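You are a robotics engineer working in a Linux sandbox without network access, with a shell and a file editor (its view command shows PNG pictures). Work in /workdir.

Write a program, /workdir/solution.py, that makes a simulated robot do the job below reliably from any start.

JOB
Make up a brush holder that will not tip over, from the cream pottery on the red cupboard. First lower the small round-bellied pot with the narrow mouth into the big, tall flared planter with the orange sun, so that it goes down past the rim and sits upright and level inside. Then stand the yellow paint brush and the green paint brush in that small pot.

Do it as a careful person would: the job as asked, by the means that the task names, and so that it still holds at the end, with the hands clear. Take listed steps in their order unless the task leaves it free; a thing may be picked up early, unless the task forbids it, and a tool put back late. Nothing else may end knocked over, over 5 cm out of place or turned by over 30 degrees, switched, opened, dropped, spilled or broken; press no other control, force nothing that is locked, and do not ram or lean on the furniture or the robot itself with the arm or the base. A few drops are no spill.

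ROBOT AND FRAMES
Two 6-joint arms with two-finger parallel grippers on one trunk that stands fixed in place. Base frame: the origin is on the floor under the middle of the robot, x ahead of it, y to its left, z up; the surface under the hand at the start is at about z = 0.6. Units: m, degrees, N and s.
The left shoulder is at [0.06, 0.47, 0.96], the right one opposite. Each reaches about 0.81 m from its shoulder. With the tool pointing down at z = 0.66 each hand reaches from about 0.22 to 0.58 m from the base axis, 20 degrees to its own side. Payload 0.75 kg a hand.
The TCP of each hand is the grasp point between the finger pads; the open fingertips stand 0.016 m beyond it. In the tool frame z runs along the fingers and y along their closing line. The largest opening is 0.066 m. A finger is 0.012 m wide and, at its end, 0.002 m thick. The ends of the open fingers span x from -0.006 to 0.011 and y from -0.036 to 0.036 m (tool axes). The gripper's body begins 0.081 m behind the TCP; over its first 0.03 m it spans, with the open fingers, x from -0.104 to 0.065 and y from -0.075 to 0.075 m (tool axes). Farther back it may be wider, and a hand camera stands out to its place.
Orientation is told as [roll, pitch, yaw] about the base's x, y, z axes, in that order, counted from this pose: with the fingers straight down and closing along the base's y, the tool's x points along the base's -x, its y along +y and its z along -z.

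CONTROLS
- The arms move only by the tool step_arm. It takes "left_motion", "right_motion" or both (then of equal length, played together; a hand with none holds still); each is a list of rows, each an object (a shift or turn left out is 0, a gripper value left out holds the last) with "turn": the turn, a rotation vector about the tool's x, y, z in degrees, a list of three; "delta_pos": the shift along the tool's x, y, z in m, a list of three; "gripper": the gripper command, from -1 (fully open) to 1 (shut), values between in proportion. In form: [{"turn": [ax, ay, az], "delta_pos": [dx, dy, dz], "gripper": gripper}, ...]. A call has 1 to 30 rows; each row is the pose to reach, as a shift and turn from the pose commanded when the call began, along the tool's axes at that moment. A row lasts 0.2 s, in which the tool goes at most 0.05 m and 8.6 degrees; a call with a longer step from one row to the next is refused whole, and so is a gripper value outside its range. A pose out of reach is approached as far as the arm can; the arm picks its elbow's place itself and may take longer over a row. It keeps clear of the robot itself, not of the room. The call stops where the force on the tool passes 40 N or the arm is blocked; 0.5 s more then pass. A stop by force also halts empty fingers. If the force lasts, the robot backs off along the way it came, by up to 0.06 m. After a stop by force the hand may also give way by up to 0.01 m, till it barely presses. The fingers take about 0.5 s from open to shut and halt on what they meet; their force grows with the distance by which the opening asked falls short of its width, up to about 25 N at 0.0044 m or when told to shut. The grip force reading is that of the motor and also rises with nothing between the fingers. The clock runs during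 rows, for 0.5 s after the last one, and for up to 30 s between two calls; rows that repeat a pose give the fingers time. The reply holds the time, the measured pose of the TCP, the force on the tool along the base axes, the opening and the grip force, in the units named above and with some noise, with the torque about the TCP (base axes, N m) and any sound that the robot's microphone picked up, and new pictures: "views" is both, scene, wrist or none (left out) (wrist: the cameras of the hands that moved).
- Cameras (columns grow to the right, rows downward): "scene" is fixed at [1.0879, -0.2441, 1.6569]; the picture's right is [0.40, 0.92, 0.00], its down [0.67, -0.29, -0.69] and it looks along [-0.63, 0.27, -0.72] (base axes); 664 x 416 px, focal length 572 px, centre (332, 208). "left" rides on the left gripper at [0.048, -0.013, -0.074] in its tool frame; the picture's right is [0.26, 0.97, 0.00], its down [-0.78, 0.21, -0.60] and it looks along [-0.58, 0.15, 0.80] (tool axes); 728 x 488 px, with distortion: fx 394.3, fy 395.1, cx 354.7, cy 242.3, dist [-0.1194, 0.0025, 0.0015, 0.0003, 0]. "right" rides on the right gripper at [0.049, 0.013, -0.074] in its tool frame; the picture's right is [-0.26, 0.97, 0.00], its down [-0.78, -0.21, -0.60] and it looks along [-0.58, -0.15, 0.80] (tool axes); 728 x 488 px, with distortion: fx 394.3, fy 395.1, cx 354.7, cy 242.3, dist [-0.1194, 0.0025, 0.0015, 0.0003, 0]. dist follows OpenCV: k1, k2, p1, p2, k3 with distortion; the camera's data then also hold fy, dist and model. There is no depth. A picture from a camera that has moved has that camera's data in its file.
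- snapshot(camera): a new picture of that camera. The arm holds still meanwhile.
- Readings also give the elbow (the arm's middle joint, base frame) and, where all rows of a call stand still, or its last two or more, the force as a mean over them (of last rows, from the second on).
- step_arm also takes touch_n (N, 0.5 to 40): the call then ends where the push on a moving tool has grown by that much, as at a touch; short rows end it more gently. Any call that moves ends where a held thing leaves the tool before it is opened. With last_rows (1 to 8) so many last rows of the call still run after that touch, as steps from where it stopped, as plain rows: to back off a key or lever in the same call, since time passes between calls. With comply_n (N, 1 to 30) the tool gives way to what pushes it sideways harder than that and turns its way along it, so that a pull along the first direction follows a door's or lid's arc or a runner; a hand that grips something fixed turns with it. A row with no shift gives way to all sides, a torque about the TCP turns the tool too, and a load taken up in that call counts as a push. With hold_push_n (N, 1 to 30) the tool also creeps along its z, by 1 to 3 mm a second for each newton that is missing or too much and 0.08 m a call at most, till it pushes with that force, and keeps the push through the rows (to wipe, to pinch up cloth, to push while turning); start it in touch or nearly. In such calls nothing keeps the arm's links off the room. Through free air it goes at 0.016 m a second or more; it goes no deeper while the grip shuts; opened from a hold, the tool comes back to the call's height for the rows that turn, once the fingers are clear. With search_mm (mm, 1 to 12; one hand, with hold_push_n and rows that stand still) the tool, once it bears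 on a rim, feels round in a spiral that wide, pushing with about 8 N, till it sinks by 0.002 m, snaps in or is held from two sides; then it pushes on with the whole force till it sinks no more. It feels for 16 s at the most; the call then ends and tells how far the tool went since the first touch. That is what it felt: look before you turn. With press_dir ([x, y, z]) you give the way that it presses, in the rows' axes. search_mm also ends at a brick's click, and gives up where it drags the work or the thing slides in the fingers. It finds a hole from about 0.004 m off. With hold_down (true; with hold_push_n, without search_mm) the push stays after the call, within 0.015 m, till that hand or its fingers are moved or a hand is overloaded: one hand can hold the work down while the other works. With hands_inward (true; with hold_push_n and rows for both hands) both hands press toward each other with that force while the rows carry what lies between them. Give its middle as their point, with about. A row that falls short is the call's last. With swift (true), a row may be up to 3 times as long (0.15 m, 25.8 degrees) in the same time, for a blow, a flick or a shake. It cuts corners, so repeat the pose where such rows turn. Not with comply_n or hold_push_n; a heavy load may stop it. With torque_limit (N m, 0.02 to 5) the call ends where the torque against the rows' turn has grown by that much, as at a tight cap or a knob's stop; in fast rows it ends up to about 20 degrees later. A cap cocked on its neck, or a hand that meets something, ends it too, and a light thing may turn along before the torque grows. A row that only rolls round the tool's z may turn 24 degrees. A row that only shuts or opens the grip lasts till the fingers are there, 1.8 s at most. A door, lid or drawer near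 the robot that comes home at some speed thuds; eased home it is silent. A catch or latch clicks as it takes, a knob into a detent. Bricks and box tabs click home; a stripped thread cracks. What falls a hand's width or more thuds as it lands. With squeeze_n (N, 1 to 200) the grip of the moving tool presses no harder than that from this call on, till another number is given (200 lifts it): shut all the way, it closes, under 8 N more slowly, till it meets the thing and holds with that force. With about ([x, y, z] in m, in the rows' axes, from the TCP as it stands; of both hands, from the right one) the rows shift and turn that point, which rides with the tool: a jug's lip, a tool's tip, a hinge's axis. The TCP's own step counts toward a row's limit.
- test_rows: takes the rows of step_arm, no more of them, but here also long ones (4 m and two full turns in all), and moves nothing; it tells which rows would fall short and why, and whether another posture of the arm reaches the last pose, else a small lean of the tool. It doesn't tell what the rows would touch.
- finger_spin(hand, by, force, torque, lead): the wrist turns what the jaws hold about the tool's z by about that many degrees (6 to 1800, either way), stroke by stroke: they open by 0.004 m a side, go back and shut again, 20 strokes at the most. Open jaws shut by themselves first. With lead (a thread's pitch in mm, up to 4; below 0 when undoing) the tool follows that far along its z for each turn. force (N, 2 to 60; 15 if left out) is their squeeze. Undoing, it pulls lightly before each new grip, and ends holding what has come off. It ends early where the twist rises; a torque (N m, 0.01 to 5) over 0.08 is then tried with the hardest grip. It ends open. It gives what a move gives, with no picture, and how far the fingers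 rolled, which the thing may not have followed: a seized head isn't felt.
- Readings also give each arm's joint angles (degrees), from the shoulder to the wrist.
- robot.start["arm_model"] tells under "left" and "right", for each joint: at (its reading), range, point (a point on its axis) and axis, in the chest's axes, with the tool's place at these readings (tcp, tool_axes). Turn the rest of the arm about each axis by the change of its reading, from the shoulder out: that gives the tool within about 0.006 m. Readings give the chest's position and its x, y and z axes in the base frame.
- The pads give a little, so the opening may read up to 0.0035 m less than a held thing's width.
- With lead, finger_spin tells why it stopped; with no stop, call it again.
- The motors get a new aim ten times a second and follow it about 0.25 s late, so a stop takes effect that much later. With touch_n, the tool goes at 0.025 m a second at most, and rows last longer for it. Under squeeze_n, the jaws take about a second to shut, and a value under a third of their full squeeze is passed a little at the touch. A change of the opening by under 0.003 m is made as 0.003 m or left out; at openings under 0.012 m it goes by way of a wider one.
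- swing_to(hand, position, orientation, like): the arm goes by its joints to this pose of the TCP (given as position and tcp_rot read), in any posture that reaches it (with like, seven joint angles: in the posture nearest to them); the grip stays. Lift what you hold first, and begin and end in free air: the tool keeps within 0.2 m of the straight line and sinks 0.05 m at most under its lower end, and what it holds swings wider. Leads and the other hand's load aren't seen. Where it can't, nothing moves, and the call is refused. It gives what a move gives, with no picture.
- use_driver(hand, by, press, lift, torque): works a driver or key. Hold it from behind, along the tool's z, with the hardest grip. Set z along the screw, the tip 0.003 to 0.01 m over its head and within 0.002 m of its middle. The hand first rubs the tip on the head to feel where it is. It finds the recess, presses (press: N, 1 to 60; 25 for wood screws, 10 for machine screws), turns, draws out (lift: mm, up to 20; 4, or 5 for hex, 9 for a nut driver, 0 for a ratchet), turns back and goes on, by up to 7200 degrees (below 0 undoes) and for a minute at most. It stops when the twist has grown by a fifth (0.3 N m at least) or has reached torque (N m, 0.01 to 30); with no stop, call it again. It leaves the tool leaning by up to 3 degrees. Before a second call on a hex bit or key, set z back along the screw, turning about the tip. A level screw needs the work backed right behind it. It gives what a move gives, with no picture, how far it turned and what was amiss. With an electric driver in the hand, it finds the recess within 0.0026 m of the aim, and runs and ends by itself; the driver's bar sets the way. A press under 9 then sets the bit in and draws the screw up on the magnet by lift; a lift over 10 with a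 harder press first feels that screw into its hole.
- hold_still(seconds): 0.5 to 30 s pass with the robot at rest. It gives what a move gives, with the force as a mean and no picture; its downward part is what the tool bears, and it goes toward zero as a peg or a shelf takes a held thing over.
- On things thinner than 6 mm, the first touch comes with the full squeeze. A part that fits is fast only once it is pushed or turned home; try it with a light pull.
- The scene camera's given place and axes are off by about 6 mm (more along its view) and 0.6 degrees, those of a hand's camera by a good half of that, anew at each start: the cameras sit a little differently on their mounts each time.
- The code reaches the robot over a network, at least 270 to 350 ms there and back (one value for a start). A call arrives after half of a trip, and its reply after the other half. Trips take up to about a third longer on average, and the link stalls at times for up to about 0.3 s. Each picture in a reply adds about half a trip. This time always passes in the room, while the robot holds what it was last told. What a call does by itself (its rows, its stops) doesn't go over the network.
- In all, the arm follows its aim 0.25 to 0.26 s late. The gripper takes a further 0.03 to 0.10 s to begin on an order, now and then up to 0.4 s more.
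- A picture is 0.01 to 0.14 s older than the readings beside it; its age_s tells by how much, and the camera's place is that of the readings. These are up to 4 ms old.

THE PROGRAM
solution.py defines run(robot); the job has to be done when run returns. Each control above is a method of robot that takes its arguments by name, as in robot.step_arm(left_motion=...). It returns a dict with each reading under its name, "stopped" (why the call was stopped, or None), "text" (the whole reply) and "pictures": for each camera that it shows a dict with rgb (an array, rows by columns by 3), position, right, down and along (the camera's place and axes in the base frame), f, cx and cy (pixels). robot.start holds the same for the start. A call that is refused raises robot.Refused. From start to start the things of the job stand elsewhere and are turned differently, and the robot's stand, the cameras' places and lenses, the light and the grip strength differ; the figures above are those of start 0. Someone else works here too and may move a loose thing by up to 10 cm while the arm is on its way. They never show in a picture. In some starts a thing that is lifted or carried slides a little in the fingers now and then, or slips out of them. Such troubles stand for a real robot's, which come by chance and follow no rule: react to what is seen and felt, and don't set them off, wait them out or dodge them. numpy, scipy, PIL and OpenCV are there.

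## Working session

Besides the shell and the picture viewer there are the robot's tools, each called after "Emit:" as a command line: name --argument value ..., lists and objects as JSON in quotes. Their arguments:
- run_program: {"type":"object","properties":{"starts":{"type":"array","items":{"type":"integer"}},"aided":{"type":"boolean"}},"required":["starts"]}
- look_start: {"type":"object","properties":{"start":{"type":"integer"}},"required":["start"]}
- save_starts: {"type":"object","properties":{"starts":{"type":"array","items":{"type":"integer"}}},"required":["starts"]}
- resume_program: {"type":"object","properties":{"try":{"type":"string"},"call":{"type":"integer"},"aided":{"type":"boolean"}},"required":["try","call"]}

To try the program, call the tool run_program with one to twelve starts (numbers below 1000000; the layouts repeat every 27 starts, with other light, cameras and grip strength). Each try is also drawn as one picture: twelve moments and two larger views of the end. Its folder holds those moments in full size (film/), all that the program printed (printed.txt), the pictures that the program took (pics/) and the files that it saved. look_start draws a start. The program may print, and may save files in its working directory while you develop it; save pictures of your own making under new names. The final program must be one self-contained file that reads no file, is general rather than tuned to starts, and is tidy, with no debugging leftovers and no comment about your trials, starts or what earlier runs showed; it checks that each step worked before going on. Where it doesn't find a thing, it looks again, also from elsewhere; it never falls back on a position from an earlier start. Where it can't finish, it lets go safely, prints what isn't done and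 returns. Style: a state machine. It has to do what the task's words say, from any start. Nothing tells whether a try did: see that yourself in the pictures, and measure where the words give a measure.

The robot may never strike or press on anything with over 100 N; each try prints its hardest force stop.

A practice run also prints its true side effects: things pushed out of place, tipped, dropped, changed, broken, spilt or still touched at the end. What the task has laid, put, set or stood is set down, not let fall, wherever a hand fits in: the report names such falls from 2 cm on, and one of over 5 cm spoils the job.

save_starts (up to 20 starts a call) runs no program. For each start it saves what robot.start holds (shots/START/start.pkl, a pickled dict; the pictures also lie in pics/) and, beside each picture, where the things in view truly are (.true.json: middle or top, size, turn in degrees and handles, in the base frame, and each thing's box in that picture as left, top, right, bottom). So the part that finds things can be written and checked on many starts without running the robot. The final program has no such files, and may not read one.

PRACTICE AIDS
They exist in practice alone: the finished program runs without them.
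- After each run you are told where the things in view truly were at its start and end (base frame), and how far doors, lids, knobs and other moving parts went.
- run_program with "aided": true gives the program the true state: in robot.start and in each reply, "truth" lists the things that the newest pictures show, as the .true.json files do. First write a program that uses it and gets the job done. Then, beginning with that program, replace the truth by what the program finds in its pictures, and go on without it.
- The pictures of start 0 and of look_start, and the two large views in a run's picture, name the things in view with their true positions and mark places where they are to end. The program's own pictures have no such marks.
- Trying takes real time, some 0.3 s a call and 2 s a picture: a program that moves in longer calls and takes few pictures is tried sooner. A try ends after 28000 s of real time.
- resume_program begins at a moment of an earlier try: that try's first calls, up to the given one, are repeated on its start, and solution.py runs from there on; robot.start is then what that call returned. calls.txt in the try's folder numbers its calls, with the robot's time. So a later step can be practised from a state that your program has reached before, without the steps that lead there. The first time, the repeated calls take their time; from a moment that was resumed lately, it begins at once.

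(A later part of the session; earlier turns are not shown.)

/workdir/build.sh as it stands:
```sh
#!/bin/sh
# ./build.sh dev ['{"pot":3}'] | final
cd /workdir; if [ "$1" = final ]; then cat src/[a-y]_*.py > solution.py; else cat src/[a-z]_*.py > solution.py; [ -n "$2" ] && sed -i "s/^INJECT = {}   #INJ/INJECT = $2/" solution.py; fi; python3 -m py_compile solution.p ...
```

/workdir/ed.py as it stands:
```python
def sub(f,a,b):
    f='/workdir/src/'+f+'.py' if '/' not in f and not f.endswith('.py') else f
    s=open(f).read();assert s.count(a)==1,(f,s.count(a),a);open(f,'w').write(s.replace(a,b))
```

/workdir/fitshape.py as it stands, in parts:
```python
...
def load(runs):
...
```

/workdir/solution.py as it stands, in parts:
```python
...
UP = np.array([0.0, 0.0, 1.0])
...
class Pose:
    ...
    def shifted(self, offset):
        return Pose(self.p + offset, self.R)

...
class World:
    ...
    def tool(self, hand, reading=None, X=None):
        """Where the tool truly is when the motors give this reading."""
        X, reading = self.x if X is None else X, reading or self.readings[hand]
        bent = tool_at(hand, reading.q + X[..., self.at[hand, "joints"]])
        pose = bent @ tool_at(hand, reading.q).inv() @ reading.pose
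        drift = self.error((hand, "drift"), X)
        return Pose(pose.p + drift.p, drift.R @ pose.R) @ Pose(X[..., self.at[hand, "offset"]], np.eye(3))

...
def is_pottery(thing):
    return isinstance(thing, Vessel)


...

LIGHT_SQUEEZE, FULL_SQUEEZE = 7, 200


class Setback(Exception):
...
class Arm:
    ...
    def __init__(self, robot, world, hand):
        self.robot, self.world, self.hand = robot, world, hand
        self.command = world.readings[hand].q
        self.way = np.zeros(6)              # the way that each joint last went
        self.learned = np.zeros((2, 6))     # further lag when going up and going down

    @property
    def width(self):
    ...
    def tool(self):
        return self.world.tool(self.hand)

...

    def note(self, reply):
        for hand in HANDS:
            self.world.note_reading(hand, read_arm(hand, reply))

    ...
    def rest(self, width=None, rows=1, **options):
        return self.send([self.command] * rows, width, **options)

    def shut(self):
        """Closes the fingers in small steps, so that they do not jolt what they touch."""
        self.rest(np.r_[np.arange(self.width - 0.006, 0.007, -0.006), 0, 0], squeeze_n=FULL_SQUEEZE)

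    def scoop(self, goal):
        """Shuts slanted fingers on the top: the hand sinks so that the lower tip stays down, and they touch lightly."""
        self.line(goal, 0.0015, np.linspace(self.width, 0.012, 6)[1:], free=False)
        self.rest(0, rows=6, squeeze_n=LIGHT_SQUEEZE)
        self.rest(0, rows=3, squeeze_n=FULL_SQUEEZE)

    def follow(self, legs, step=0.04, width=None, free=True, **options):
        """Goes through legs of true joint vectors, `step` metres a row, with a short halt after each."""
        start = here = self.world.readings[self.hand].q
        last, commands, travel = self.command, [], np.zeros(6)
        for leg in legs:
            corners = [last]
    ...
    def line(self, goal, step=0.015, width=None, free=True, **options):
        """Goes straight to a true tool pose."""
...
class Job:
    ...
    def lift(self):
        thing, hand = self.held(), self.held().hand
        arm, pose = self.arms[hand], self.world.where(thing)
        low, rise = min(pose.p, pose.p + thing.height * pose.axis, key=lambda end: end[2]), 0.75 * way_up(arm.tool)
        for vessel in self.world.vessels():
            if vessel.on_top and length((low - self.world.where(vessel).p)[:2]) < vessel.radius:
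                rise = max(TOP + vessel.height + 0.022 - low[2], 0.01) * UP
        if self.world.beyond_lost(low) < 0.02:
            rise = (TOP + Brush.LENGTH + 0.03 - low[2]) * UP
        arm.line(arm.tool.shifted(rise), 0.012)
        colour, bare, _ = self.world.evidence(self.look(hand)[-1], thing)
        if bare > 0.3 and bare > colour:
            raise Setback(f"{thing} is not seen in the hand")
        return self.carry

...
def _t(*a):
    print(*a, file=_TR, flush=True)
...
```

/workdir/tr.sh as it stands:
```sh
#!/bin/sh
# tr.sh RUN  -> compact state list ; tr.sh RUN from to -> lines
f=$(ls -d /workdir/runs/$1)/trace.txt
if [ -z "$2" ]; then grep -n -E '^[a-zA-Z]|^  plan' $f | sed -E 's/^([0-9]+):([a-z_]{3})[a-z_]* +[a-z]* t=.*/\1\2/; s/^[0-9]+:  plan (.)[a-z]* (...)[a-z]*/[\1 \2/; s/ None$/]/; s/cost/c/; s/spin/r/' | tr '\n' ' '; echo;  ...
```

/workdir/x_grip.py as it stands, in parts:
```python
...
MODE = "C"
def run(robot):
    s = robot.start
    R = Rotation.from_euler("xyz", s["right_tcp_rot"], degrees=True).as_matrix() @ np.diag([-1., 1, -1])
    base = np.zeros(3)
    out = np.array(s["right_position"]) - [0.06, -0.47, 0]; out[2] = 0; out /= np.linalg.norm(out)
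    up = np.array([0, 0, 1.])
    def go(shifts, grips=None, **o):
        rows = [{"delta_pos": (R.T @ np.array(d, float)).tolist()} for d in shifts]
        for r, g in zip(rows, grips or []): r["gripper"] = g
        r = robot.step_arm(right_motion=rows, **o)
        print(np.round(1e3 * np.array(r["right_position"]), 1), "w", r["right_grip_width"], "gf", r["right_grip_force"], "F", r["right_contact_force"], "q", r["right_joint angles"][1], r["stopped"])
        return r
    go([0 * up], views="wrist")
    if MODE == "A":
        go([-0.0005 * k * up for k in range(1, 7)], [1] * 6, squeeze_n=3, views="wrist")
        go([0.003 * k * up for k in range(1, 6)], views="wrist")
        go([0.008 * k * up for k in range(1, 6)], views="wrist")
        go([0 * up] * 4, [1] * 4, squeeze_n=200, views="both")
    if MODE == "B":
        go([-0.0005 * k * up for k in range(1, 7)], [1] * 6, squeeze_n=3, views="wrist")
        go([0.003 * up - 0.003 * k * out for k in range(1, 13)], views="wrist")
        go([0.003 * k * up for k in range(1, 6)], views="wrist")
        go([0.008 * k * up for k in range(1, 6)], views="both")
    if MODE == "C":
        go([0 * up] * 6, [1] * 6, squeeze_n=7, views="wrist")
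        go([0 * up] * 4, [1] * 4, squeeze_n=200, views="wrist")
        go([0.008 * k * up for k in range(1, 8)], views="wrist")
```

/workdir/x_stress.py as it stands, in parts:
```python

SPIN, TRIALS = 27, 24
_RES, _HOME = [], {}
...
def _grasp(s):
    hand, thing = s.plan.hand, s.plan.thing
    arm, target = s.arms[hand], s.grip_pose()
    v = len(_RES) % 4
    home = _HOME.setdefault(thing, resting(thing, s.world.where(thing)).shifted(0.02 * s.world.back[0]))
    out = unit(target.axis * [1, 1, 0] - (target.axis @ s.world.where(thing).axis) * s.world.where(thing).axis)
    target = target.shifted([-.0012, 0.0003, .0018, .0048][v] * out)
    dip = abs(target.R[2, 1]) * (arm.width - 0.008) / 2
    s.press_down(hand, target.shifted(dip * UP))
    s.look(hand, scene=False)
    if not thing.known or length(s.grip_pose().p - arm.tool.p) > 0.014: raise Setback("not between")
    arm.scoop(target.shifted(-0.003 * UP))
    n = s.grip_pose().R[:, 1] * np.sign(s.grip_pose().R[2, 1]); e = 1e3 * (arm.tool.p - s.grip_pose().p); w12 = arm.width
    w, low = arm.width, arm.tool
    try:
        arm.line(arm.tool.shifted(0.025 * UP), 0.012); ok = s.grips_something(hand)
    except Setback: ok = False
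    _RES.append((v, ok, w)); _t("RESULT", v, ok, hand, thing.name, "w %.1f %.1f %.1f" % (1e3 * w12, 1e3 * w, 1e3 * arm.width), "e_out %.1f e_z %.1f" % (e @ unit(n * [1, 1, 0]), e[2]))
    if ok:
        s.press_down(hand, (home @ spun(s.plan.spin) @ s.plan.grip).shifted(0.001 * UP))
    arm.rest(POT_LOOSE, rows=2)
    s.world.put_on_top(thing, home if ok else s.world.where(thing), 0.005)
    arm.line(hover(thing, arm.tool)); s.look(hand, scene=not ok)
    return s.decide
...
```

Emit:
run_program --starts '[386,440,467,494,521,548,575,602,371,479]'

```text
start 386: the program ran to its end; ended at 344 s after 140 calls; force stops 0; side effects: none; picture: runs/041_start386/film.png
truly, at the start (base frame, m): sun pinch pot middle [0.473, -0.11, 0.641], turned -175.0 degrees; sun planter top [0.556, 0.073, 0.607], turned 175.0 degrees; paint brush middle [0.259, -0.198, 0.604], turned 93.0 degrees; sun cup top [0.473, -0.11, 0.607], turned -175.0 degrees; paint brush middle [0.59, -0.205, 0.604], turned -60.0 degrees; envelope pack middle [0.678, 0.072, 1.024], turned -90.0 degrees; candle holder middle [0.715, -0.225, 1.039], turned -90.0 degrees; sun bowl middle [0.429, -0.256, 0.636], turned -110.0 degrees; saucer middle [0.715, -0.11, 1.03], turned -98.0 degrees; cream bud vase middle [0.715, -0.11, 1.078], turned -98.0 degrees; candle middle [0.715, -0.225, 1.135], turned -90.0 degrees; card pack middle [0.712, -0.344, 1.059], turned -90.0 degrees; card holder middle [0.711, -0.344, 1.072], turned -90.0 degrees; striped mug middle [0.71, 0.24, 1.051], turned -90.0 degrees; terracotta cup middle [0.675, -0.458, 1.054], turned -98.0 degrees; voucher stand middle [0.761, 0.077, 1.105], turned -90.0 degrees
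truly, at the end (base frame, m): sun pinch pot middle [0.533, 0.076, 0.648], turned -125.0 degrees; sun planter top [0.532, 0.079, 0.607], turned 170.0 degrees; paint brush middle [0.534, 0.047, 0.69], turned -86.0 degrees; sun cup top [0.533, 0.076, 0.614], turned -125.0 degrees; paint brush middle [0.548, 0.105, 0.701], turned 90.0 degrees; terracotta cup middle [0.675, -0.458, 1.054], turned -98.0 degrees
truly, parts that move: red cupboard right door turns from 0 (shut) to 110 (open) degrees: 0 at the start, 0 to 0 on the way, 0 at the end
Done: the pot sits in the planter and both brushes stand in it

start 440: the program ran to its end; ended at 470 s after 188 calls; force stops 0; side effects: none; picture: runs/041_start440/film.png
truly, at the start (base frame, m): sun pinch pot middle [0.473, -0.11, 0.641], turned -175.0 degrees; sun planter top [0.556, 0.073, 0.607], turned 175.0 degrees; paint brush middle [0.259, -0.198, 0.604], turned 93.0 degrees; sun cup top [0.473, -0.11, 0.607], turned -175.0 degrees; paint brush middle [0.59, -0.205, 0.604], turned -60.0 degrees; envelope pack middle [0.678, 0.072, 1.024], turned -90.0 degrees; candle holder middle [0.715, -0.225, 1.039], turned -90.0 degrees; card pack middle [0.712, -0.344, 1.059], turned -90.0 degrees; sun bowl middle [0.429, -0.256, 0.636], turned -110.0 degrees; card holder middle [0.711, -0.344, 1.072], turned -90.0 degrees; terracotta cup middle [0.675, -0.458, 1.054], turned -98.0 degrees; candle middle [0.715, -0.225, 1.135], turned -90.0 degrees; saucer middle [0.715, -0.11, 1.03], turned -98.0 degrees; doodled cup middle [0.37, -0.41, 0.635], turned -98.0 degrees; cream bud vase middle [0.715, -0.11, 1.078], turned -98.0 degrees; voucher stand middle [0.761, 0.077, 1.105], turned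 -90.0 degrees
truly, at the end (base frame, m): sun pinch pot middle [0.559, 0.07, 0.648], turned -61.0 degrees; sun planter top [0.557, 0.072, 0.607], turned 175.0 degrees; paint brush middle [0.557, 0.04, 0.69], turned -82.0 degrees; sun cup top [0.559, 0.07, 0.614], turned -61.0 degrees; paint brush middle [0.576, 0.094, 0.689], turned 65.0 degrees; terracotta cup middle [0.675, -0.458, 1.054], turned -98.0 degrees
Setback: the right arm stopped in row 7 (right hand): the held thing left the tool; the commanded pose is now the measured one
Setback: the left arm stopped in row 8 (left hand): the held thing left the tool; the commanded pose is now the measured one
Setback: the left arm stopped in row 6 (left hand): the held thing left the tool; the commanded pose is now the measured one
Setback: the left arm stopped in row 7 (left hand): the held thing left the tool; the commanded pose is now the measured one
Done: the pot sits in the planter and both brushes stand in it

start 467: the program ran to its end; ended at 316 s after 126 calls; force stops 0; side effects: none; picture: runs/041_start467/film.png
truly, at the start (base frame, m): sun pinch pot middle [0.473, -0.11, 0.641], turned -175.0 degrees; sun planter top [0.556, 0.073, 0.607], turned 175.0 degrees; paint brush middle [0.259, -0.198, 0.604], turned 93.0 degrees; sun cup top [0.473, -0.11, 0.607], turned -175.0 degrees; paint brush middle [0.59, -0.205, 0.604], turned -60.0 degrees; envelope pack middle [0.678, 0.072, 1.024], turned -90.0 degrees; candle holder middle [0.715, -0.225, 1.039], turned -90.0 degrees; candle middle [0.715, -0.225, 1.135], turned -90.0 degrees; sun planter middle [0.556, 0.073, 0.657], turned 175.0 degrees; saucer middle [0.715, -0.109, 1.03], turned -98.0 degrees; cream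 bud vase middle [0.715, -0.109, 1.078], turned -98.0 degrees; card pack middle [0.712, -0.343, 1.059], turned -90.0 degrees; card holder middle [0.711, -0.343, 1.072], turned -90.0 degrees; key bunch middle [0.345, 0.186, 0.61], turned -70.0 degrees; rota sheet middle [0.333, 0.187, 0.601], its own corners [[0.299, 0.315, 0.601], [0.202, 0.188, 0.6], [0.368, 0.06, 0.605], [0.465, 0.187, 0.6]], 100% lying open; sun bowl middle [0.429, -0.256, 0.636], turned -110.0 degrees
truly, at the end (base frame, m): sun pinch pot middle [0.558, 0.072, 0.648], turned -82.0 degrees; sun planter top [0.556, 0.073, 0.607], turned 175.0 degrees; paint brush middle [0.559, 0.042, 0.689], turned -88.0 degrees; sun cup top [0.558, 0.072, 0.614], turned -82.0 degrees; paint brush middle [0.569, 0.101, 0.692], turned 50.0 degrees; terracotta cup middle [0.675, -0.458, 1.054], turned -98.0 degrees
Done: the pot sits in the planter and both brushes stand in it

start 494: the program ran to its end; ended at 364 s after 143 calls; force stops 0; side effects: none; picture: runs/041_start494/film.png
truly, at the start (base frame, m): sun pinch pot middle [0.473, -0.11, 0.641], turned -175.0 degrees; sun planter top [0.556, 0.073, 0.607], turned 175.0 degrees; paint brush middle [0.259, -0.198, 0.604], turned 93.0 degrees; sun cup top [0.473, -0.11, 0.607], turned -175.0 degrees; paint brush middle [0.59, -0.205, 0.604], turned -60.0 degrees; doodled cup middle [0.37, -0.41, 0.635], turned -98.0 degrees; sun bowl middle [0.429, -0.256, 0.636], turned -110.0 degrees; envelope pack middle [0.678, 0.072, 1.024], turned -90.0 degrees; saucer middle [0.715, -0.109, 1.03], turned -98.0 degrees; cream bud vase middle [0.715, -0.109, 1.078], turned -98.0 degrees; striped mug middle [0.71, 0.24, 1.051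], turned -90.0 degrees; voucher stand middle [0.761, 0.077, 1.105], turned -90.0 degrees; sun planter middle [0.556, 0.073, 0.657], turned 175.0 degrees; key bunch middle [0.345, 0.186, 0.61], turned -70.0 degrees; rota sheet middle [0.333, 0.187, 0.601], its own corners [[0.299, 0.315, 0.601], [0.202, 0.188, 0.6], [0.368, 0.06, 0.605], [0.465, 0.187, 0.6]], 100% lying open
truly, at the end (base frame, m): sun pinch pot middle [0.555, 0.072, 0.648], turned -36.0 degrees; sun planter top [0.556, 0.073, 0.607], turned 175.0 degrees; paint brush middle [0.55, 0.043, 0.689], turned -100.0 degrees; sun cup top [0.555, 0.072, 0.614], turned -36.0 degrees; paint brush middle [0.562, 0.102, 0.692], turned 55.0 degrees
truly, parts that move: red cupboard right door turns from 0 (shut) to 110 (open) degrees: 0 at the start, 0 to 0 on the way, 0 at the end
Setback: the left arm stopped in row 6 (left hand): the held thing left the tool; the commanded pose is now the measured one
Done: the pot sits in the planter and both brushes stand in it

start 521: the program ran to its end; ended at 313 s after 123 calls; force stops 0; side effects: none; picture: runs/041_start521/film.png
truly, at the start (base frame, m): sun pinch pot middle [0.473, -0.11, 0.641], turned -175.0 degrees; sun planter top [0.556, 0.073, 0.607], turned 175.0 degrees; paint brush middle [0.259, -0.198, 0.604], turned 93.0 degrees; sun cup top [0.473, -0.11, 0.607], turned -175.0 degrees; paint brush middle [0.59, -0.205, 0.604], turned -60.0 degrees; candle holder middle [0.715, -0.225, 1.039], turned -90.0 degrees; envelope pack middle [0.678, 0.072, 1.024], turned -90.0 degrees; card pack middle [0.712, -0.343, 1.059], turned -90.0 degrees; card holder middle [0.711, -0.343, 1.072], turned -90.0 degrees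; candle middle [0.715, -0.225, 1.135], turned -90.0 degrees; saucer middle [0.715, -0.109, 1.03], turned -98.0 degrees; terracotta cup middle [0.675, -0.458, 1.054], turned -98.0 degrees; cream bud vase middle [0.715, -0.109, 1.078], turned -98.0 degrees; sun bowl middle [0.429, -0.256, 0.636], turned -110.0 degrees; doodled cup middle [0.37, -0.41, 0.635], turned -98.0 degrees; sun planter middle [0.556, 0.073, 0.657], turned 175.0 degrees
truly, at the end (base frame, m): sun pinch pot middle [0.556, 0.07, 0.648], turned -21.0 degrees; sun planter top [0.556, 0.073, 0.607], turned 176.0 degrees; paint brush middle [0.558, 0.04, 0.689], turned -82.0 degrees; sun cup top [0.556, 0.07, 0.614], turned -21.0 degrees; paint brush middle [0.556, 0.102, 0.694], turned 64.0 degrees; terracotta cup middle [0.675, -0.458, 1.054], turned -98.0 degrees
Done: the pot sits in the planter and both brushes stand in it

start 548: the program ran to its end; ended at 372 s after 146 calls; force stops 0; side effects: none; picture: runs/041_start548/film.png
truly, at the start (base frame, m): sun pinch pot middle [0.473, -0.11, 0.641], turned -175.0 degrees; sun planter top [0.556, 0.073, 0.607], turned 175.0 degrees; paint brush middle [0.259, -0.198, 0.604], turned 93.0 degrees; paint brush middle [0.59, -0.205, 0.604], turned -60.0 degrees; envelope pack middle [0.678, 0.072, 1.024], turned -90.0 degrees; sun planter middle [0.556, 0.073, 0.657], turned 175.0 degrees; sun bowl middle [0.429, -0.256, 0.636], turned -110.0 degrees; terracotta cup middle [0.675, -0.458, 1.054], turned -98.0 degrees; card pack middle [0.712, -0.343, 1.059], turned -90.0 degrees; candle holder middle [0.715, -0.225, 1.039], turned -90.0 degrees; card holder middle [0.711, -0.343, 1.072], turned -90.0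 degrees; doodled cup middle [0.37, -0.41, 0.635], turned -98.0 degrees; key bunch middle [0.345, 0.186, 0.61], turned -70.0 degrees; rota sheet middle [0.333, 0.187, 0.601], its own corners [[0.299, 0.315, 0.601], [0.202, 0.188, 0.6], [0.368, 0.06, 0.605], [0.465, 0.187, 0.6]], 100% lying open; candle middle [0.715, -0.225, 1.135], turned -90.0 degrees; saucer middle [0.715, -0.109, 1.03], turned -98.0 degrees
truly, at the end (base frame, m): sun pinch pot middle [0.538, 0.065, 0.648], turned -106.0 degrees; sun planter top [0.534, 0.065, 0.607], turned 164.0 degrees; paint brush middle [0.547, 0.033, 0.701], turned -78.0 degrees; sun cup top [0.538, 0.065, 0.614], turned -106.0 degrees; paint brush middle [0.549, 0.092, 0.69], turned 60.0 degrees; terracotta cup middle [0.675, -0.458, 1.054], turned -98.0 degrees
Done: the pot sits in the planter and both brushes stand in it

start 575: the program ran to its end; ended at 381 s after 150 calls; force stops 0; side effects: none; picture: runs/041_start575/film.png
truly, at the start (base frame, m): sun pinch pot middle [0.473, -0.11, 0.641], turned -175.0 degrees; sun planter top [0.556, 0.073, 0.607], turned 175.0 degrees; paint brush middle [0.259, -0.198, 0.604], turned 93.0 degrees; paint brush middle [0.59, -0.205, 0.604], turned -60.0 degrees; card pack middle [0.712, -0.344, 1.059], turned -90.0 degrees; card holder middle [0.711, -0.344, 1.072], turned -90.0 degrees; candle holder middle [0.715, -0.225, 1.039], turned -90.0 degrees; envelope pack middle [0.678, 0.072, 1.024], turned -90.0 degrees; sun planter middle [0.556, 0.073, 0.657], turned 175.0 degrees; candle middle [0.715, -0.225, 1.135], turned -90.0 degrees; key bunch middle [0.345, 0.186, 0.61], turned -70.0 degrees; sun bowl middle [0.429, -0.256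, 0.636], turned -110.0 degrees; rota sheet middle [0.333, 0.187, 0.601], its own corners [[0.299, 0.315, 0.601], [0.202, 0.188, 0.6], [0.368, 0.06, 0.605], [0.465, 0.187, 0.6]], 100% lying open; doodled cup middle [0.37, -0.41, 0.635], turned -98.0 degrees; saucer middle [0.715, -0.11, 1.03], turned -98.0 degrees; cream bud vase middle [0.715, -0.11, 1.078], turned -98.0 degrees
truly, at the end (base frame, m): sun pinch pot middle [0.53, 0.078, 0.648], turned -75.0 degrees; sun planter top [0.532, 0.078, 0.607], turned 169.0 degrees; paint brush middle [0.522, 0.05, 0.69], turned -109.0 degrees; sun cup top [0.53, 0.078, 0.614], turned -75.0 degrees; paint brush middle [0.499, 0.071, 0.697], turned -145.0 degrees
Done: the pot sits in the planter and both brushes stand in it

start 602: the program ran to its end; ended at 441 s after 171 calls; force stops 0; side effects: none; picture: runs/041_start602/film.png
truly, at the start (base frame, m): sun pinch pot middle [0.473, -0.11, 0.641], turned -175.0 degrees; sun planter top [0.556, 0.073, 0.607], turned 175.0 degrees; paint brush middle [0.259, -0.198, 0.604], turned 93.0 degrees; paint brush middle [0.59, -0.205, 0.604], turned -60.0 degrees; sun bowl middle [0.429, -0.256, 0.636], turned -110.0 degrees; envelope pack middle [0.678, 0.072, 1.024], turned -90.0 degrees; doodled cup middle [0.37, -0.41, 0.635], turned -98.0 degrees; key bunch middle [0.345, 0.186, 0.61], turned -70.0 degrees; saucer middle [0.715, -0.109, 1.03], turned -98.0 degrees; sun planter middle [0.556, 0.073, 0.657], turned 175.0 degrees; rota sheet middle [0.333, 0.187, 0.601], its own corners [[0.299, 0.315, 0.601], [0.202, 0.188, 0.6], [0.368, 0.06, 0.605], [0.465, 0.187, 0.6]], 100% lying open; cream bud vase middle [0.715, -0.109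, 1.078], turned -98.0 degrees; striped mug middle [0.71, 0.24, 1.051], turned -90.0 degrees; voucher stand middle [0.761, 0.077, 1.105], turned -90.0 degrees
truly, at the end (base frame, m): sun pinch pot middle [0.536, 0.075, 0.648], turned -2.0 degrees; sun planter top [0.535, 0.078, 0.607], turned 168.0 degrees; paint brush middle [0.533, 0.046, 0.689], turned -92.0 degrees; sun cup top [0.536, 0.075, 0.614], turned -2.0 degrees; paint brush middle [0.541, 0.105, 0.691], turned 94.0 degrees; terracotta cup middle [0.675, -0.458, 1.054], turned -98.0 degrees
Setback: the pot does not go down to its place
Done: the pot sits in the planter and both brushes stand in it

start 371: the program ran to its end; ended at 349 s after 143 calls; force stops 0; side effects: none; picture: runs/041_start371/film.png
truly, at the start (base frame, m): sun pinch pot middle [0.401, -0.208, 0.641], turned 88.0 degrees; sun planter top [0.523, 0.015, 0.607], turned -53.0 degrees; paint brush middle [0.237, -0.134, 0.604], turned -81.0 degrees; sun cup top [0.401, -0.208, 0.607], turned 88.0 degrees; paint brush middle [0.56, -0.316, 0.604], turned 78.0 degrees; key bunch middle [0.345, 0.086, 0.61], turned -70.0 degrees; rota sheet middle [0.333, 0.087, 0.601], its own corners [[0.299, 0.215, 0.601], [0.202, 0.088, 0.6], [0.368, -0.04, 0.605], [0.465, 0.087, 0.6]], 100% lying open; candle holder middle [0.715, -0.325, 1.039], turned -90.0 degrees; card holder middle [0.711, -0.443, 1.072], turned -90.0 degrees; terracotta cup middle [0.675, -0.558, 1.054], turned -98.0 degrees; sun planter middle [0.523, 0.015, 0.657], turned -53.0 degrees; sun bowl middle [0.429, -0.356, 0.636], turned -110.0 degrees; saucer middle [0.715, -0.209, 1.03], turned -98.0 degrees; doodled cup middle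 [0.37, -0.51, 0.635], turned -98.0 degrees; envelope pack middle [0.678, -0.028, 1.024], turned -90.0 degrees
truly, at the end (base frame, m): sun pinch pot middle [0.504, 0.03, 0.648], turned 149.0 degrees; sun planter top [0.505, 0.032, 0.607], turned -47.0 degrees; paint brush middle [0.481, 0.012, 0.689], turned -144.0 degrees; sun cup top [0.504, 0.03, 0.614], turned 149.0 degrees; paint brush middle [0.512, 0.059, 0.692], turned 55.0 degrees
Done: the pot sits in the planter and both brushes stand in it

start 479: the program ran to its end; ended at 343 s after 137 calls; force stops 0; side effects: none; picture: runs/041_start479/film.png
truly, at the start (base frame, m): sun pinch pot middle [0.401, -0.208, 0.641], turned 88.0 degrees; sun planter top [0.523, 0.015, 0.607], turned -53.0 degrees; paint brush middle [0.237, -0.134, 0.604], turned -81.0 degrees; sun cup top [0.401, -0.208, 0.607], turned 88.0 degrees; paint brush middle [0.56, -0.316, 0.604], turned 78.0 degrees; key bunch middle [0.345, 0.086, 0.61], turned -70.0 degrees; rota sheet middle [0.333, 0.087, 0.601], its own corners [[0.299, 0.215, 0.601], [0.202, 0.088, 0.6], [0.368, -0.04, 0.605], [0.465, 0.087, 0.6]], 100% lying open; candle holder middle [0.715, -0.325, 1.039], turned -90.0 degrees; card pack middle [0.712, -0.443, 1.059], turned -90.0 degrees; card holder middle [0.711, -0.443, 1.072], turned -90.0 degrees; terracotta cup middle [0.675, -0.558, 1.054], turned -98.0 degrees; sun planter middle [0.523, 0.015, 0.657], turned -53.0 degrees; candle middle [0.715, -0.325, 1.135], turned -90.0 degrees; saucer middle [0.715, -0.209, 1.03], turned -98.0 degrees; cream bud vase middle [0.715, -0.209, 1.078], turned -98.0 degrees; sun bowl middle [0.429, -0.356, 0.636], turned -110.0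 degrees
truly, at the end (base frame, m): sun pinch pot middle [0.513, 0.038, 0.648], turned 176.0 degrees; sun planter top [0.517, 0.036, 0.607], turned -47.0 degrees; paint brush middle [0.489, 0.055, 0.689], turned 152.0 degrees; sun cup top [0.513, 0.038, 0.614], turned 176.0 degrees; paint brush middle [0.535, 0.017, 0.691], turned -33.0 degrees
Setback: the left arm stopped in row 6 (left hand): the held thing left the tool; the commanded pose is now the measured one
Done: the pot sits in the planter and both brushes stand in it
```

```bash
cd /workdir; cat > t_gf.py <<'EOF'
import pickle,sys,glob,numpy as np
for r in sys.argv[1:]:
  for d in sorted(glob.glob('/workdir/runs/'+r)):
    L=pickle.load(open(d+'/log.pkl','rb'));out=[]
    for i,(n,k,o) in enumerate(L):
        for h in('left','right'):
            rows=k.get(h+'_motion')
            if not rows: continue
            if rows[-1].get('gripper')==1 or rows[0].get('gripper')==1 and k.get('squeeze_n')==200:
                if k.get('squeeze_n')==7: continue
                o2=L[i+1][2]
                out.append('%s%s%.1f/%.0f>%.1f/%.0f'%(h[0],'S' if L[i-1][1].get('squeeze_n')==7 else '',1e3*o[h+'_grip_width'],o[h+'_grip_force'],1e3*o2[h+'_grip_width'],o2[h+'_grip_force']))
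        if o.get('stopped') and 'left the' in o['stopped']: out.append('SLIP')
    print(d[-12:],*out)
EOF
python3 t_gf.py '041_*' 033_start386 033_start440 033_start371; for s in 440 494 479 602; do ./tr.sh 041_start$s | sed -E 's/the (left|right) arm stopped in//g; s/the held thing left the tool; the commanded pose is now the measured one//g'; done
```

```text
041_start371 l4.6/24>4.5/24 r5.1/24>4.4/24 l5.6/24>5.7/24 rS7.3/13>7.3/12 r7.0/24>7.0/24 l7.0/24>7.0/24
041_start386 l4.4/33>4.4/33 r6.5/33>6.2/33 l5.2/33>4.9/33 rS7.0/22>7.0/22 rS7.3/13>7.3/13 l6.8/33>6.8/33
041_start440 r5.8/22>0.0/16 SLIP r5.2/22>4.6/22 l5.9/22>5.0/21 rS7.2/15>7.2/16 rS7.6/7>7.6/6 l7.0/22>7.0/22 SLIP l7.0/22>0.0/16 SLIP l7.4/6>0.0/16 SLIP l7.0/22>7.0/22
041_start467 r5.3/33>5.0/34 l7.1/33>6.7/33 rS7.1/18>7.1/18 rS7.3/10>7.3/11 l6.7/33>6.7/33
041_start479 l5.6/27>5.6/27 r5.0/26>4.3/27 l6.5/27>0.0/22 SLIP l7.1/26>7.1/27 rS7.1/19>7.1/19 rS7.1/18>7.1/17
041_start494 r7.2/30>7.1/30 l5.2/30>4.7/30 SLIP l6.0/30>5.2/30 rS7.1/21>7.1/21 rS7.4/9>7.4/10 l6.9/30>6.9/30
041_start521 r6.7/29>6.0/29 l5.1/29>4.3/29 rS7.0/20>7.0/20 rS6.9/26>6.9/26 l6.9/29>6.9/29
041_start548 l4.6/33>4.6/34 r7.2/33>7.2/33 l5.9/34>5.9/33 rS7.0/24>7.0/23 rS8.5/16>7.3/12 l6.8/33>6.8/33
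041_start575 l4.6/33>4.5/34 r5.1/33>4.6/33 l7.2/22>6.9/21 rS7.0/24>7.0/24 rS8.4/17>7.3/12 r6.8/32>6.8/33
041_start602 l4.6/33>4.6/33 r5.3/33>5.1/33 l5.5/33>5.3/33 l4.9/33>4.4/33 rS7.0/18>7.0/19 rS6.8/33>6.8/33 l6.8/33>6.8/33
033_start386 l4.4/33>4.4/33 r6.5/33>6.0/33 l5.5/33>5.2/33 r7.0/33>7.0/33 r8.1/33>0.0/24 SLIP
033_start440 r5.6/22>5.5/22 l7.2/22>7.2/22 r7.0/22>7.0/22 r8.2/22>0.0/16 SLIP
033_start371 l4.5/24>4.5/24 r5.6/24>5.1/24 l5.3/24>4.5/24 r11.7/4>7.3/14 r7.0/24>7.0/24 r7.0/24>7.0/24
1sur 8dec 9loo 13dec [r pot g0 r0 c6.7 [325.   0. 600.] 15app 21gra 24lif 26:SETBACK  row 7 (right hand):  27rec 30dec 31exa 40dec [r pot g0 r40 c6.8 [325.   0. 600.] 42app 46gra 49lif 53car 57car 62low 66rel 70dec 71loo 76dec [l pot g21 r160 c4.4] 78app 82gra 85lif 89car 94low 101rel 104ins 111dec [r yel s141 p25 r10 c1.3] 113app 119gra 125lif 129car 134low 142rel 144ins 153dec [r gre s140 p-5f r27 c10.0 [ 300. -165.  604.] 155app 159gra 164lif 168car 173low 177rel 181dec [l gre s140 p15 r0 c0.8] 183app 189gra 193lif 197car 199:SETBACK  row 8 (left hand):  200rec 203dec 204ins 213dec [l gre s140 p15 r0 c1.5] 215app 219gra 224lif 226:SETBACK  row 6 (left hand):  227rec 231dec 232ins 241dec [l gre s141 p25 r0 c2.5] 243app 247gra 251lif 253:SETBACK  row 7 (left hand):  254rec 258dec 259ins 268dec [l gre s107 p35 r0 c2.6] 270app 274gra 278lif 282car 287low 294rel 296ins 307dec 308fin 
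1sur 8dec 9loo 13dec [r pot g0 r0 c6.9 [325. -50. 600.] 15app 19dec [r pot g-21 r110 c7.8 [325. -25. 600.] 21app 26gra 29lif 33car 37low 41rel 45dec 46loo 51dec [l pot g21 r170 c4.4] 53app 57gra 60lif 64car 66:SETBACK  row 6 (left hand):  67rec 70dec 71exa 80dec [l pot g21 r180 c4.4] 82app 86gra 89lif 93car 98low 105rel 108ins 115dec [r yel s141 p25 r10 c1.5] 117app 124gra 130lif 134car 139low 146rel 148ins 157dec [r gre s140 p-5f r27 c10.3 [ 300. -165.  604.] 159app 164gra 169lif 173car 177low 183rel 187dec [l gre s140 p15 r0 c1.2] 189app 195gra 199lif 203car 208low 215rel 217ins 228dec 229fin 
1sur 8dec 9loo 14dec [l pla g0 r120 c5.6 [505.9  30.5 600. ] 16app 23gra 26sli 30ins 41dec [r pot g0 r140 c6.8 [300. -75. 600.] 43app 47gra 50lif 54car 58car 62low 66rel 70dec [l pot g21 r200 c3.9] 72app 78gra 81lif 83:SETBACK  row 6 (left hand):  84rec 88dec 89exa 98dec [l pot g-21 r330 c4.0] 100app 104gra 107lif 111car 117low 124rel 127ins 134dec [r yel s141 p25 r-10 c1.1] 136app 141gra 146lif 150car 155low 162rel 164ins 173dec [r gre s140 p5 r-10 c2.7] 175app 179gra 186lif 190car 195low 202rel 204ins 215dec 216fin 
1sur 8dec 9loo 14dec [l pla g0 r150 c11.6 [542.5  79.5 600. ] 16app 23gra 26sli 30ins 41dec [r pot g0 r0 c6.1 [325.   0. 600.] 43app 47gra 50lif 54car 59low 63rel 67dec [l pot g21 r150 c3.6] 69app 75gra 78lif 82car 86car 91low 98:SETBACK the pot does not go down to its place 99rec 100lif 104car 108low 112rel 116dec [l pot g21 r200 c3.6] 118app 122gra 125lif 129car 133car 137low 144rel 147ins 154dec [r yel s141 p25 r10 c1.2] 156app 162gra 167lif 171car 176low 183rel 185ins 194dec [r gre s122 p5 r27 c10.1 [ 370.  -152.9  604. ] 196app 200gra 207lif 211car 216low 220rel 224dec [l gre s140 p15 r0 c1.4] 226app 233gra 238lif 242car 247low 254rel 256ins 267dec 268fin 
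```

```bash
cd /workdir; python3 t_gf.py '032_*' '033_*' | tr ' ' '\n' | grep -E '^[lr][0-9]|start' | sed -E 's/^[lr][0-9.]*\/([0-9]*)>.*/\1/' | tr '\n' ' '; echo; python3 - <<'EOF'
import pickle
for r,pat in(('041_start440',0),('041_start575',0)):
    L=pickle.load(open(f'/workdir/runs/{r}/log.pkl','rb'))
    for i,(n,k,o) in enumerate(L):
        if k.get('squeeze_n'):
            h='left' if 'left_motion' in k else 'right'
            print(r[-3:],i,h[0],k['squeeze_n'],len(k[h+'_motion']),'dt %.2f'%(o['clock']-L[i-1][2]['clock']),o[h+'_grip_width'],o[h+'_grip_force'],o['text'].split('\n')[0][:100] if i%7==0 else '')
EOF
cat >> x_grip.py <<'EOF'
    if MODE == "D":
        go([0 * up] * 6, [1] * 6, squeeze_n=7)
        go([0.005 * k * up for k in range(1, 8)])
        go([0 * up] * 3, [1] * 3, squeeze_n=200)
        go([0 * up] * 8, [1] * 8)
        go([0 * up] * 8, [1] * 8, squeeze_n=200)
        go([0 * up] * 6, [0.95] * 2 + [1] * 4)
        go([0 * up] * 6, [0.87] * 2 + [1] * 4)
EOF
sed -i 's/^MODE = .*/MODE = "D"/; s/    go(\[0 \* up\], views="wrist")/    pass/' x_grip.py; cp x_grip.py solution.py
```

```text
032_start348 33 33 32 032_start349 20 20 20 032_start350 26 25 26 26 032_start351 21 21 20 21 032_start352 22 22 22 22 032_start353 27 27 27 032_start354 33 33 33 34 33 032_start355 26 25 25 25 032_start356 32 32 32 032_start357 20 20 20 20 20 032_start358 33 33 33 33 33 33 33 32 032_start359 32 33 33 33 33 33 33 33 32 33 33 33 033_start352 22 22 22 22 033_start354 33 33 33 033_start359 33 32 33 33 33 33 033_start371 24 24 24 4 24 24 033_start376 33 33 33 033_start379 28 28 28 28 28 033_start381 21 20 21 033_start386 33 33 33 33 33 033_start398 24 24 24 24 24 24 033_start403 26 26 26 26 033_start413 33 33 33 32 23 033_start440 22 22 22 22 
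440 14 r 200 6 dt 2.70 0.0058 21.9 clock: 35.8
440 28 r 200 6 dt 2.60 0.0052 22.0 clock: 65.1
440 49 l 200 6 dt 2.70 0.0059 22.2 clock: 116.5
440 76 r 7 6 dt 2.50 0.0072 15.6 
440 77 r 200 3 dt 1.50 0.0072 15.3 clock: 183.8
440 103 r 7 6 dt 2.20 0.0076 6.1 
440 104 r 200 3 dt 1.50 0.0076 6.8 
440 124 l 200 6 dt 2.40 0.007 21.5 
440 141 l 200 6 dt 2.40 0.007 21.5 
440 156 l 200 6 dt 12.00 0.0074 6.4 
440 171 l 200 6 dt 2.70 0.007 22.3 
575 15 l 200 6 dt 2.80 0.0046 32.8 
575 32 r 200 6 dt 2.60 0.0051 33.0 
575 51 l 200 6 dt 3.30 0.0072 22.5 
575 82 r 7 6 dt 2.50 0.007 23.3 
575 83 r 200 3 dt 1.50 0.007 24.3 
575 107 r 7 6 dt 2.20 0.0084 16.2 
575 108 r 200 3 dt 1.40 0.0084 16.7 
575 131 r 200 6 dt 2.60 0.0068 32.5 
```

Emit:
resume_program --try "033_start386" --call 108

```text
start 386: the program ran to its end; ended at 294 s after 7 calls; force stops 0; side effects: class brush is still touched; picture: runs/042_start386/film.png
truly, at the start (base frame, m): sun pinch pot middle [0.473, -0.11, 0.641], turned -175.0 degrees; sun planter top [0.556, 0.073, 0.607], turned 175.0 degrees; paint brush middle [0.259, -0.198, 0.604], turned 93.0 degrees; sun cup top [0.473, -0.11, 0.607], turned -175.0 degrees; paint brush middle [0.59, -0.205, 0.604], turned -60.0 degrees; envelope pack middle [0.678, 0.072, 1.024], turned -90.0 degrees; candle holder middle [0.715, -0.225, 1.039], turned -90.0 degrees; sun bowl middle [0.429, -0.256, 0.636], turned -110.0 degrees; saucer middle [0.715, -0.11, 1.03], turned -98.0 degrees; cream bud vase middle [0.715, -0.11, 1.078], turned -98.0 degrees; candle middle [0.715, -0.225, 1.135], turned -90.0 degrees; card pack middle [0.712, -0.344, 1.059], turned -90.0 degrees; card holder middle [0.711, -0.344, 1.072], turned -90.0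 degrees; striped mug middle [0.71, 0.24, 1.051], turned -90.0 degrees; terracotta cup middle [0.675, -0.458, 1.054], turned -98.0 degrees; voucher stand middle [0.761, 0.077, 1.105], turned -90.0 degrees
truly, at the end (base frame, m): sun pinch pot middle [0.535, 0.079, 0.648], turned -74.0 degrees; sun planter top [0.533, 0.079, 0.607], turned 168.0 degrees; paint brush middle [0.537, 0.05, 0.689], turned -90.0 degrees; sun cup top [0.535, 0.079, 0.614], turned -74.0 degrees; paint brush middle [0.584, -0.205, 0.617], turned -60.0 degrees; sun bowl middle [0.429, -0.256, 0.636], turned -110.0 degrees; doodled cup middle [0.37, -0.41, 0.635], turned -98.0 degrees; sun planter middle [0.533, 0.079, 0.656], turned 168.0 degrees; candle holder middle [0.715, -0.225, 1.039], turned -90.0 degrees; saucer middle [0.715, -0.11, 1.03], turned -98.0 degrees; card holder middle [0.711, -0.344, 1.072], turned -90.0 degrees
truly, parts that move: red cupboard right door turns from 0 (shut) to 110 (open) degrees: 0 at the start, 0 to 0 on the way, 0 at the end
[ 615.  -249.9  620.7] w 0.0086 gf 17.9 F [-12.2, -2.1, 13.8] q 68.3 None
[ 604.2 -252.8  630. ] w 0.0073 gf 12.9 F [11.7, 3.3, -15.3] q 65.6 None
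[ 604.  -252.8  630.1] w 0.0073 gf 13.5 F [11.0, 3.5, -14.2] q 65.5 None
[ 603.8 -252.9  630.5] w 0.0073 gf 12.8 F [10.0, 2.5, -13.0] q 65.4 None
[ 604.  -253.4  631. ] w 0.0073 gf 12.6 F [8.2, 3.3, -11.6] q 65.4 None
[ 604.6 -252.8  633.4] w 0.0073 gf 13.3 F [5.0, 2.1, -8.1] q 65.0 None
[ 604.7 -252.8  633.8] w 0.007 gf 27.2 F [7.0, 1.8, -9.5] q 65.0 None
```

```bash
cd /workdir; python3 - <<'EOF'
import pickle
for r,ii in(('041_start440',[141,156]),('041_start575',[51]),('033_start413',None)):
    L=pickle.load(open(f'/workdir/runs/{r}/log.pkl','rb'))
    if ii is None: ii=[max(i for i,(n,k,o) in enumerate(L) for h in('left','right') if k.get(h+'_motion') and k[h+'_motion'][-1].get('gripper')==1)]
    for i in ii:
        h='left' if 'left_motion' in L[i][1] else 'right'
        for j in range(i-2,i+5):
            n,k,o=L[j]
            if h+'_grip_width' in o: print(r[-3:],j,n[:4],[round(33*(1-x['gripper']),1) for x in k.get(h+'_motion',[]) if 'gripper' in x],'t %.1f'%o['clock'],o[h+'_grip_width'],o[h+'_grip_force'],o[h+'_contact_force'],(o.get('stopped') or '')[:30])
        print()
EOF
./tr.sh 041_start440 241 258
```

```text
440 139 step [] t 339.9 0.032 0.7 [-10.4, 12.2, 11.5] 
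440 140 step [] t 341.0 0.032 0.0 [-9.3, 11.2, 10.5] 
440 141 step [26.0, 20.0, 14.0, 8.0, 0.0, 0.0] t 343.4 0.007 21.5 [-11.5, 12.3, 8.9] 
440 142 step [] t 346.1 0.0 16.3 [3.1, -2.5, -1.9] stopped in row 6 (left hand): 
440 143 swin [] t 347.1 0.0 16.2 [4.2, -4.4, 2.1] 
440 144 step [34.0] t 349.5 0.034 0.1 [3.7, -2.3, -1.5] 
440 145 step [] t 351.8 0.034 0.0 [12.5, -13.9, -11.4] 

440 154 step [] t 375.4 0.032 0.1 [-9.2, 10.4, 11.9] 
440 155 step [] t 376.4 0.032 0.1 [-9.7, 9.7, 11.2] 
440 156 step [26.0, 20.0, 14.0, 8.0, 0.0, 0.0] t 388.4 0.0074 6.4 [-4.2, 4.6, 8.5] 
440 157 step [] t 391.2 0.0 16.4 [-4.0, 2.9, 1.7] stopped in row 7 (left hand): 
440 158 swin [] t 392.2 0.0 17.3 [6.0, -4.0, 2.0] 
440 159 step [34.0] t 394.6 0.034 0.0 [-2.6, 3.4, 1.8] 
440 160 step [] t 396.9 0.034 0.0 [12.6, -11.4, -12.0] 

575 49 step [] t 124.9 0.0335 0.1 [-10.8, 16.2, 9.6] 
575 50 step [] t 125.9 0.0335 0.0 [-9.0, 14.9, 8.9] 
575 51 step [27.5, 21.5, 15.5, 9.5, 0.0, 0.0] t 129.2 0.0072 22.5 [-4.5, 7.7, 5.5] 
575 52 step [] t 131.4 0.0069 21.1 [12.4, -18.0, -14.5] 
575 53 step [] t 132.5 0.0069 21.2 [11.7, -16.7, -14.2] 
575 54 step [] t 141.2 0.0069 21.1 [-1.6, 2.4, -9.5] 
575 55 step [] t 148.0 0.0069 21.7 [-1.6, 1.0, -11.4] 

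413 99 step [] t 254.4 0.0315 0.1 [-8.9, 15.2, 11.0] 
413 100 step [] t 255.5 0.0315 0.1 [-7.9, 14.3, 10.6] 
413 101 step [25.5, 19.5, 13.5, 7.5, 0.0, 0.0] t 258.3 0.007 23.0 [-10.3, 15.4, 10.0] 
413 102 step [] t 260.3 0.007 23.0 [9.1, -17.1, -14.5] 
413 103 step [] t 261.4 0.007 22.6 [7.5, -14.6, -13.7] 
413 104 step [] t 269.7 0.007 23.4 [-10.8, 13.3, 6.6] 
413 105 step [] t 270.9 0.007 23.3 [-10.4, 11.6, 6.3] 

decide green t=363 w 66.0 17.6
 plan left green s141 p25 spin0 cost2.5 None
approach green t=363 w 66.0 17.6
 c151 l err [0.7 -0.4 1.2] 0.4deg q [-42 53 -2 -41 36 96] F [4.1 -4. 4.2] w32.0 
 v90 s pot@[559,65,609]t7 pla[561,77,600] yel@[563,46,691]t38y-81 gre[370,28,604]t90y73 pot38/40 pla31/40 yel3/6 gre18/18
 v91 l pot@[559,65,609]t7 pla[561,77,600] yel@[563,46,691]t38y-81 gre[369,28,604]t90y73 pla1/1 gre18/18
grasp green t=371 w 32.0 17.6
 c153 l err [0.1 0.5 0.3] 0.2deg q [-42 60 -6 -45 33 100] F [-10.3 10. 10.8] w32.0 
 c154 l err [-0.6 -1.9 1.4] 0.3deg q [-42 63 -7 -46 33 101] F [-9.2 10.4 11.9] w32.0 
 v92 l pot@[559,65,609]t7 pla[561,77,600] yel@[563,46,691]t38y-81 gre[369,28,604]t90y73 gre18/18
lift green t=388 w 7.4 17.6
 c158 l err [-0.3 -0. -1.3] 0.2deg q [-42 56 -4 -43 34 98] F [6. -4. 2.] w0.0 
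SETBACK the left arm stopped in row 7 (left hand): the held thing left the tool; the commanded pose is now the measured one
recover green t=392 w 0.0 17.6
 c160 l err [0.1 -0.2 -0.1] 0.3deg q [-42 48 -1 -38 38 92] F [12.6 -11.4 -12. ] w34.0 
 v93 s pot@[559,65,610]t7 pla[561,77,600] yel@[563,46,691]t39y-81 gre[371,26,604]t90y74 pot38/40 pla31/40 yel3/6 gre18/18
 v94 l pot@[559,65,609]t7 pla[561,77,600] yel@[563,46,691]t38y-81 gre[372,27,604]t90y73 pla4/5 gre18/18
decide green t=398 w 34.0 17.6
```

```bash
cd /workdir; python3 - <<'EOF'
from ed import sub
sub('h_arm','0.007, -0.006), 0, 0], squeeze_n=FULL_SQUEEZE)\n','0.007, -0.006), 0, 0])\n        self.firm_up()\n')
sub('h_arm','''        self.rest(0, rows=3, squeeze_n=FULL_SQUEEZE)
''','''        self.rest(0, rows=3, squeeze_n=FULL_SQUEEZE)

    def firm_up(self):
        """Fingers that have halted with little force press harder only on a fresh order to shut."""
        if self.grip_force < FIRM_GRIP and self.width > 0.004:
            self.rest([0.004, 0.004, 0, 0, 0, 0], squeeze_n=FULL_SQUEEZE)
''')
sub('h_arm','LIGHT_SQUEEZE, FULL_SQUEEZE = 7, 200\n','LIGHT_SQUEEZE, FULL_SQUEEZE = 7, 200\nFIRM_GRIP = 16                     # a grip force below this is not the fingers\' full strength\n')
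sub('h_arm','''        self.learned = np.zeros((2, 6))     # further lag when going up and going down
''','''        self.learned = np.zeros((2, 6))     # further lag when going up and going down
        self.grip_force = 0
''')
sub('h_arm','''    def note(self, reply):
''','''    def note(self, reply):
        self.grip_force = reply[self.hand + "_grip_force"]
''')
sub('i_job','''        arm.line(arm.tool.shifted(rise), 0.012)
''','''        arm.line(arm.tool.shifted(rise), 0.012)
        if not is_pottery(thing):
            arm.firm_up()
''')
s=open('x_stress.py').read()
s=s.replace("[-.0012, 0.0003, .0018, .0048][v]","[.0021, .0021, .0021, .0021][v]").replace("SPIN, TRIALS = 27, 24","SPIN, TRIALS = 34, 16")
s=s.replace("arm.line(arm.tool.shifted(0.025 * UP), 0.012); ok","arm.line(arm.tool.shifted(0.03 * UP), 0.012); f0 = arm.grip_force; arm.firm_up(); _t('FORCE', f0, arm.grip_force, arm.width); ok")
open('x_stress.py','w').write(s)
EOF
./build.sh dev; cat x_stress.py >> solution.py; for b in 025 026 030 032 033 041; do echo $b grips $(cat runs/${b}_*/trace.txt | grep -c "^grasp") slips $(cat runs/${b}_*/trace.txt | grep -c "^SETBACK.*left the tool") starts $(grep -l "left the tool" runs/${b}_*/trace.txt | wc -l); done
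```

```text
2553 solution.py
025 grips 57 slips 4 starts 3
026 grips 53 slips 1 starts 1
030 grips 58 slips 8 starts 6
032 grips 58 slips 4 starts 2
033 grips 56 slips 4 starts 4
041 grips 62 slips 6 starts 3
```

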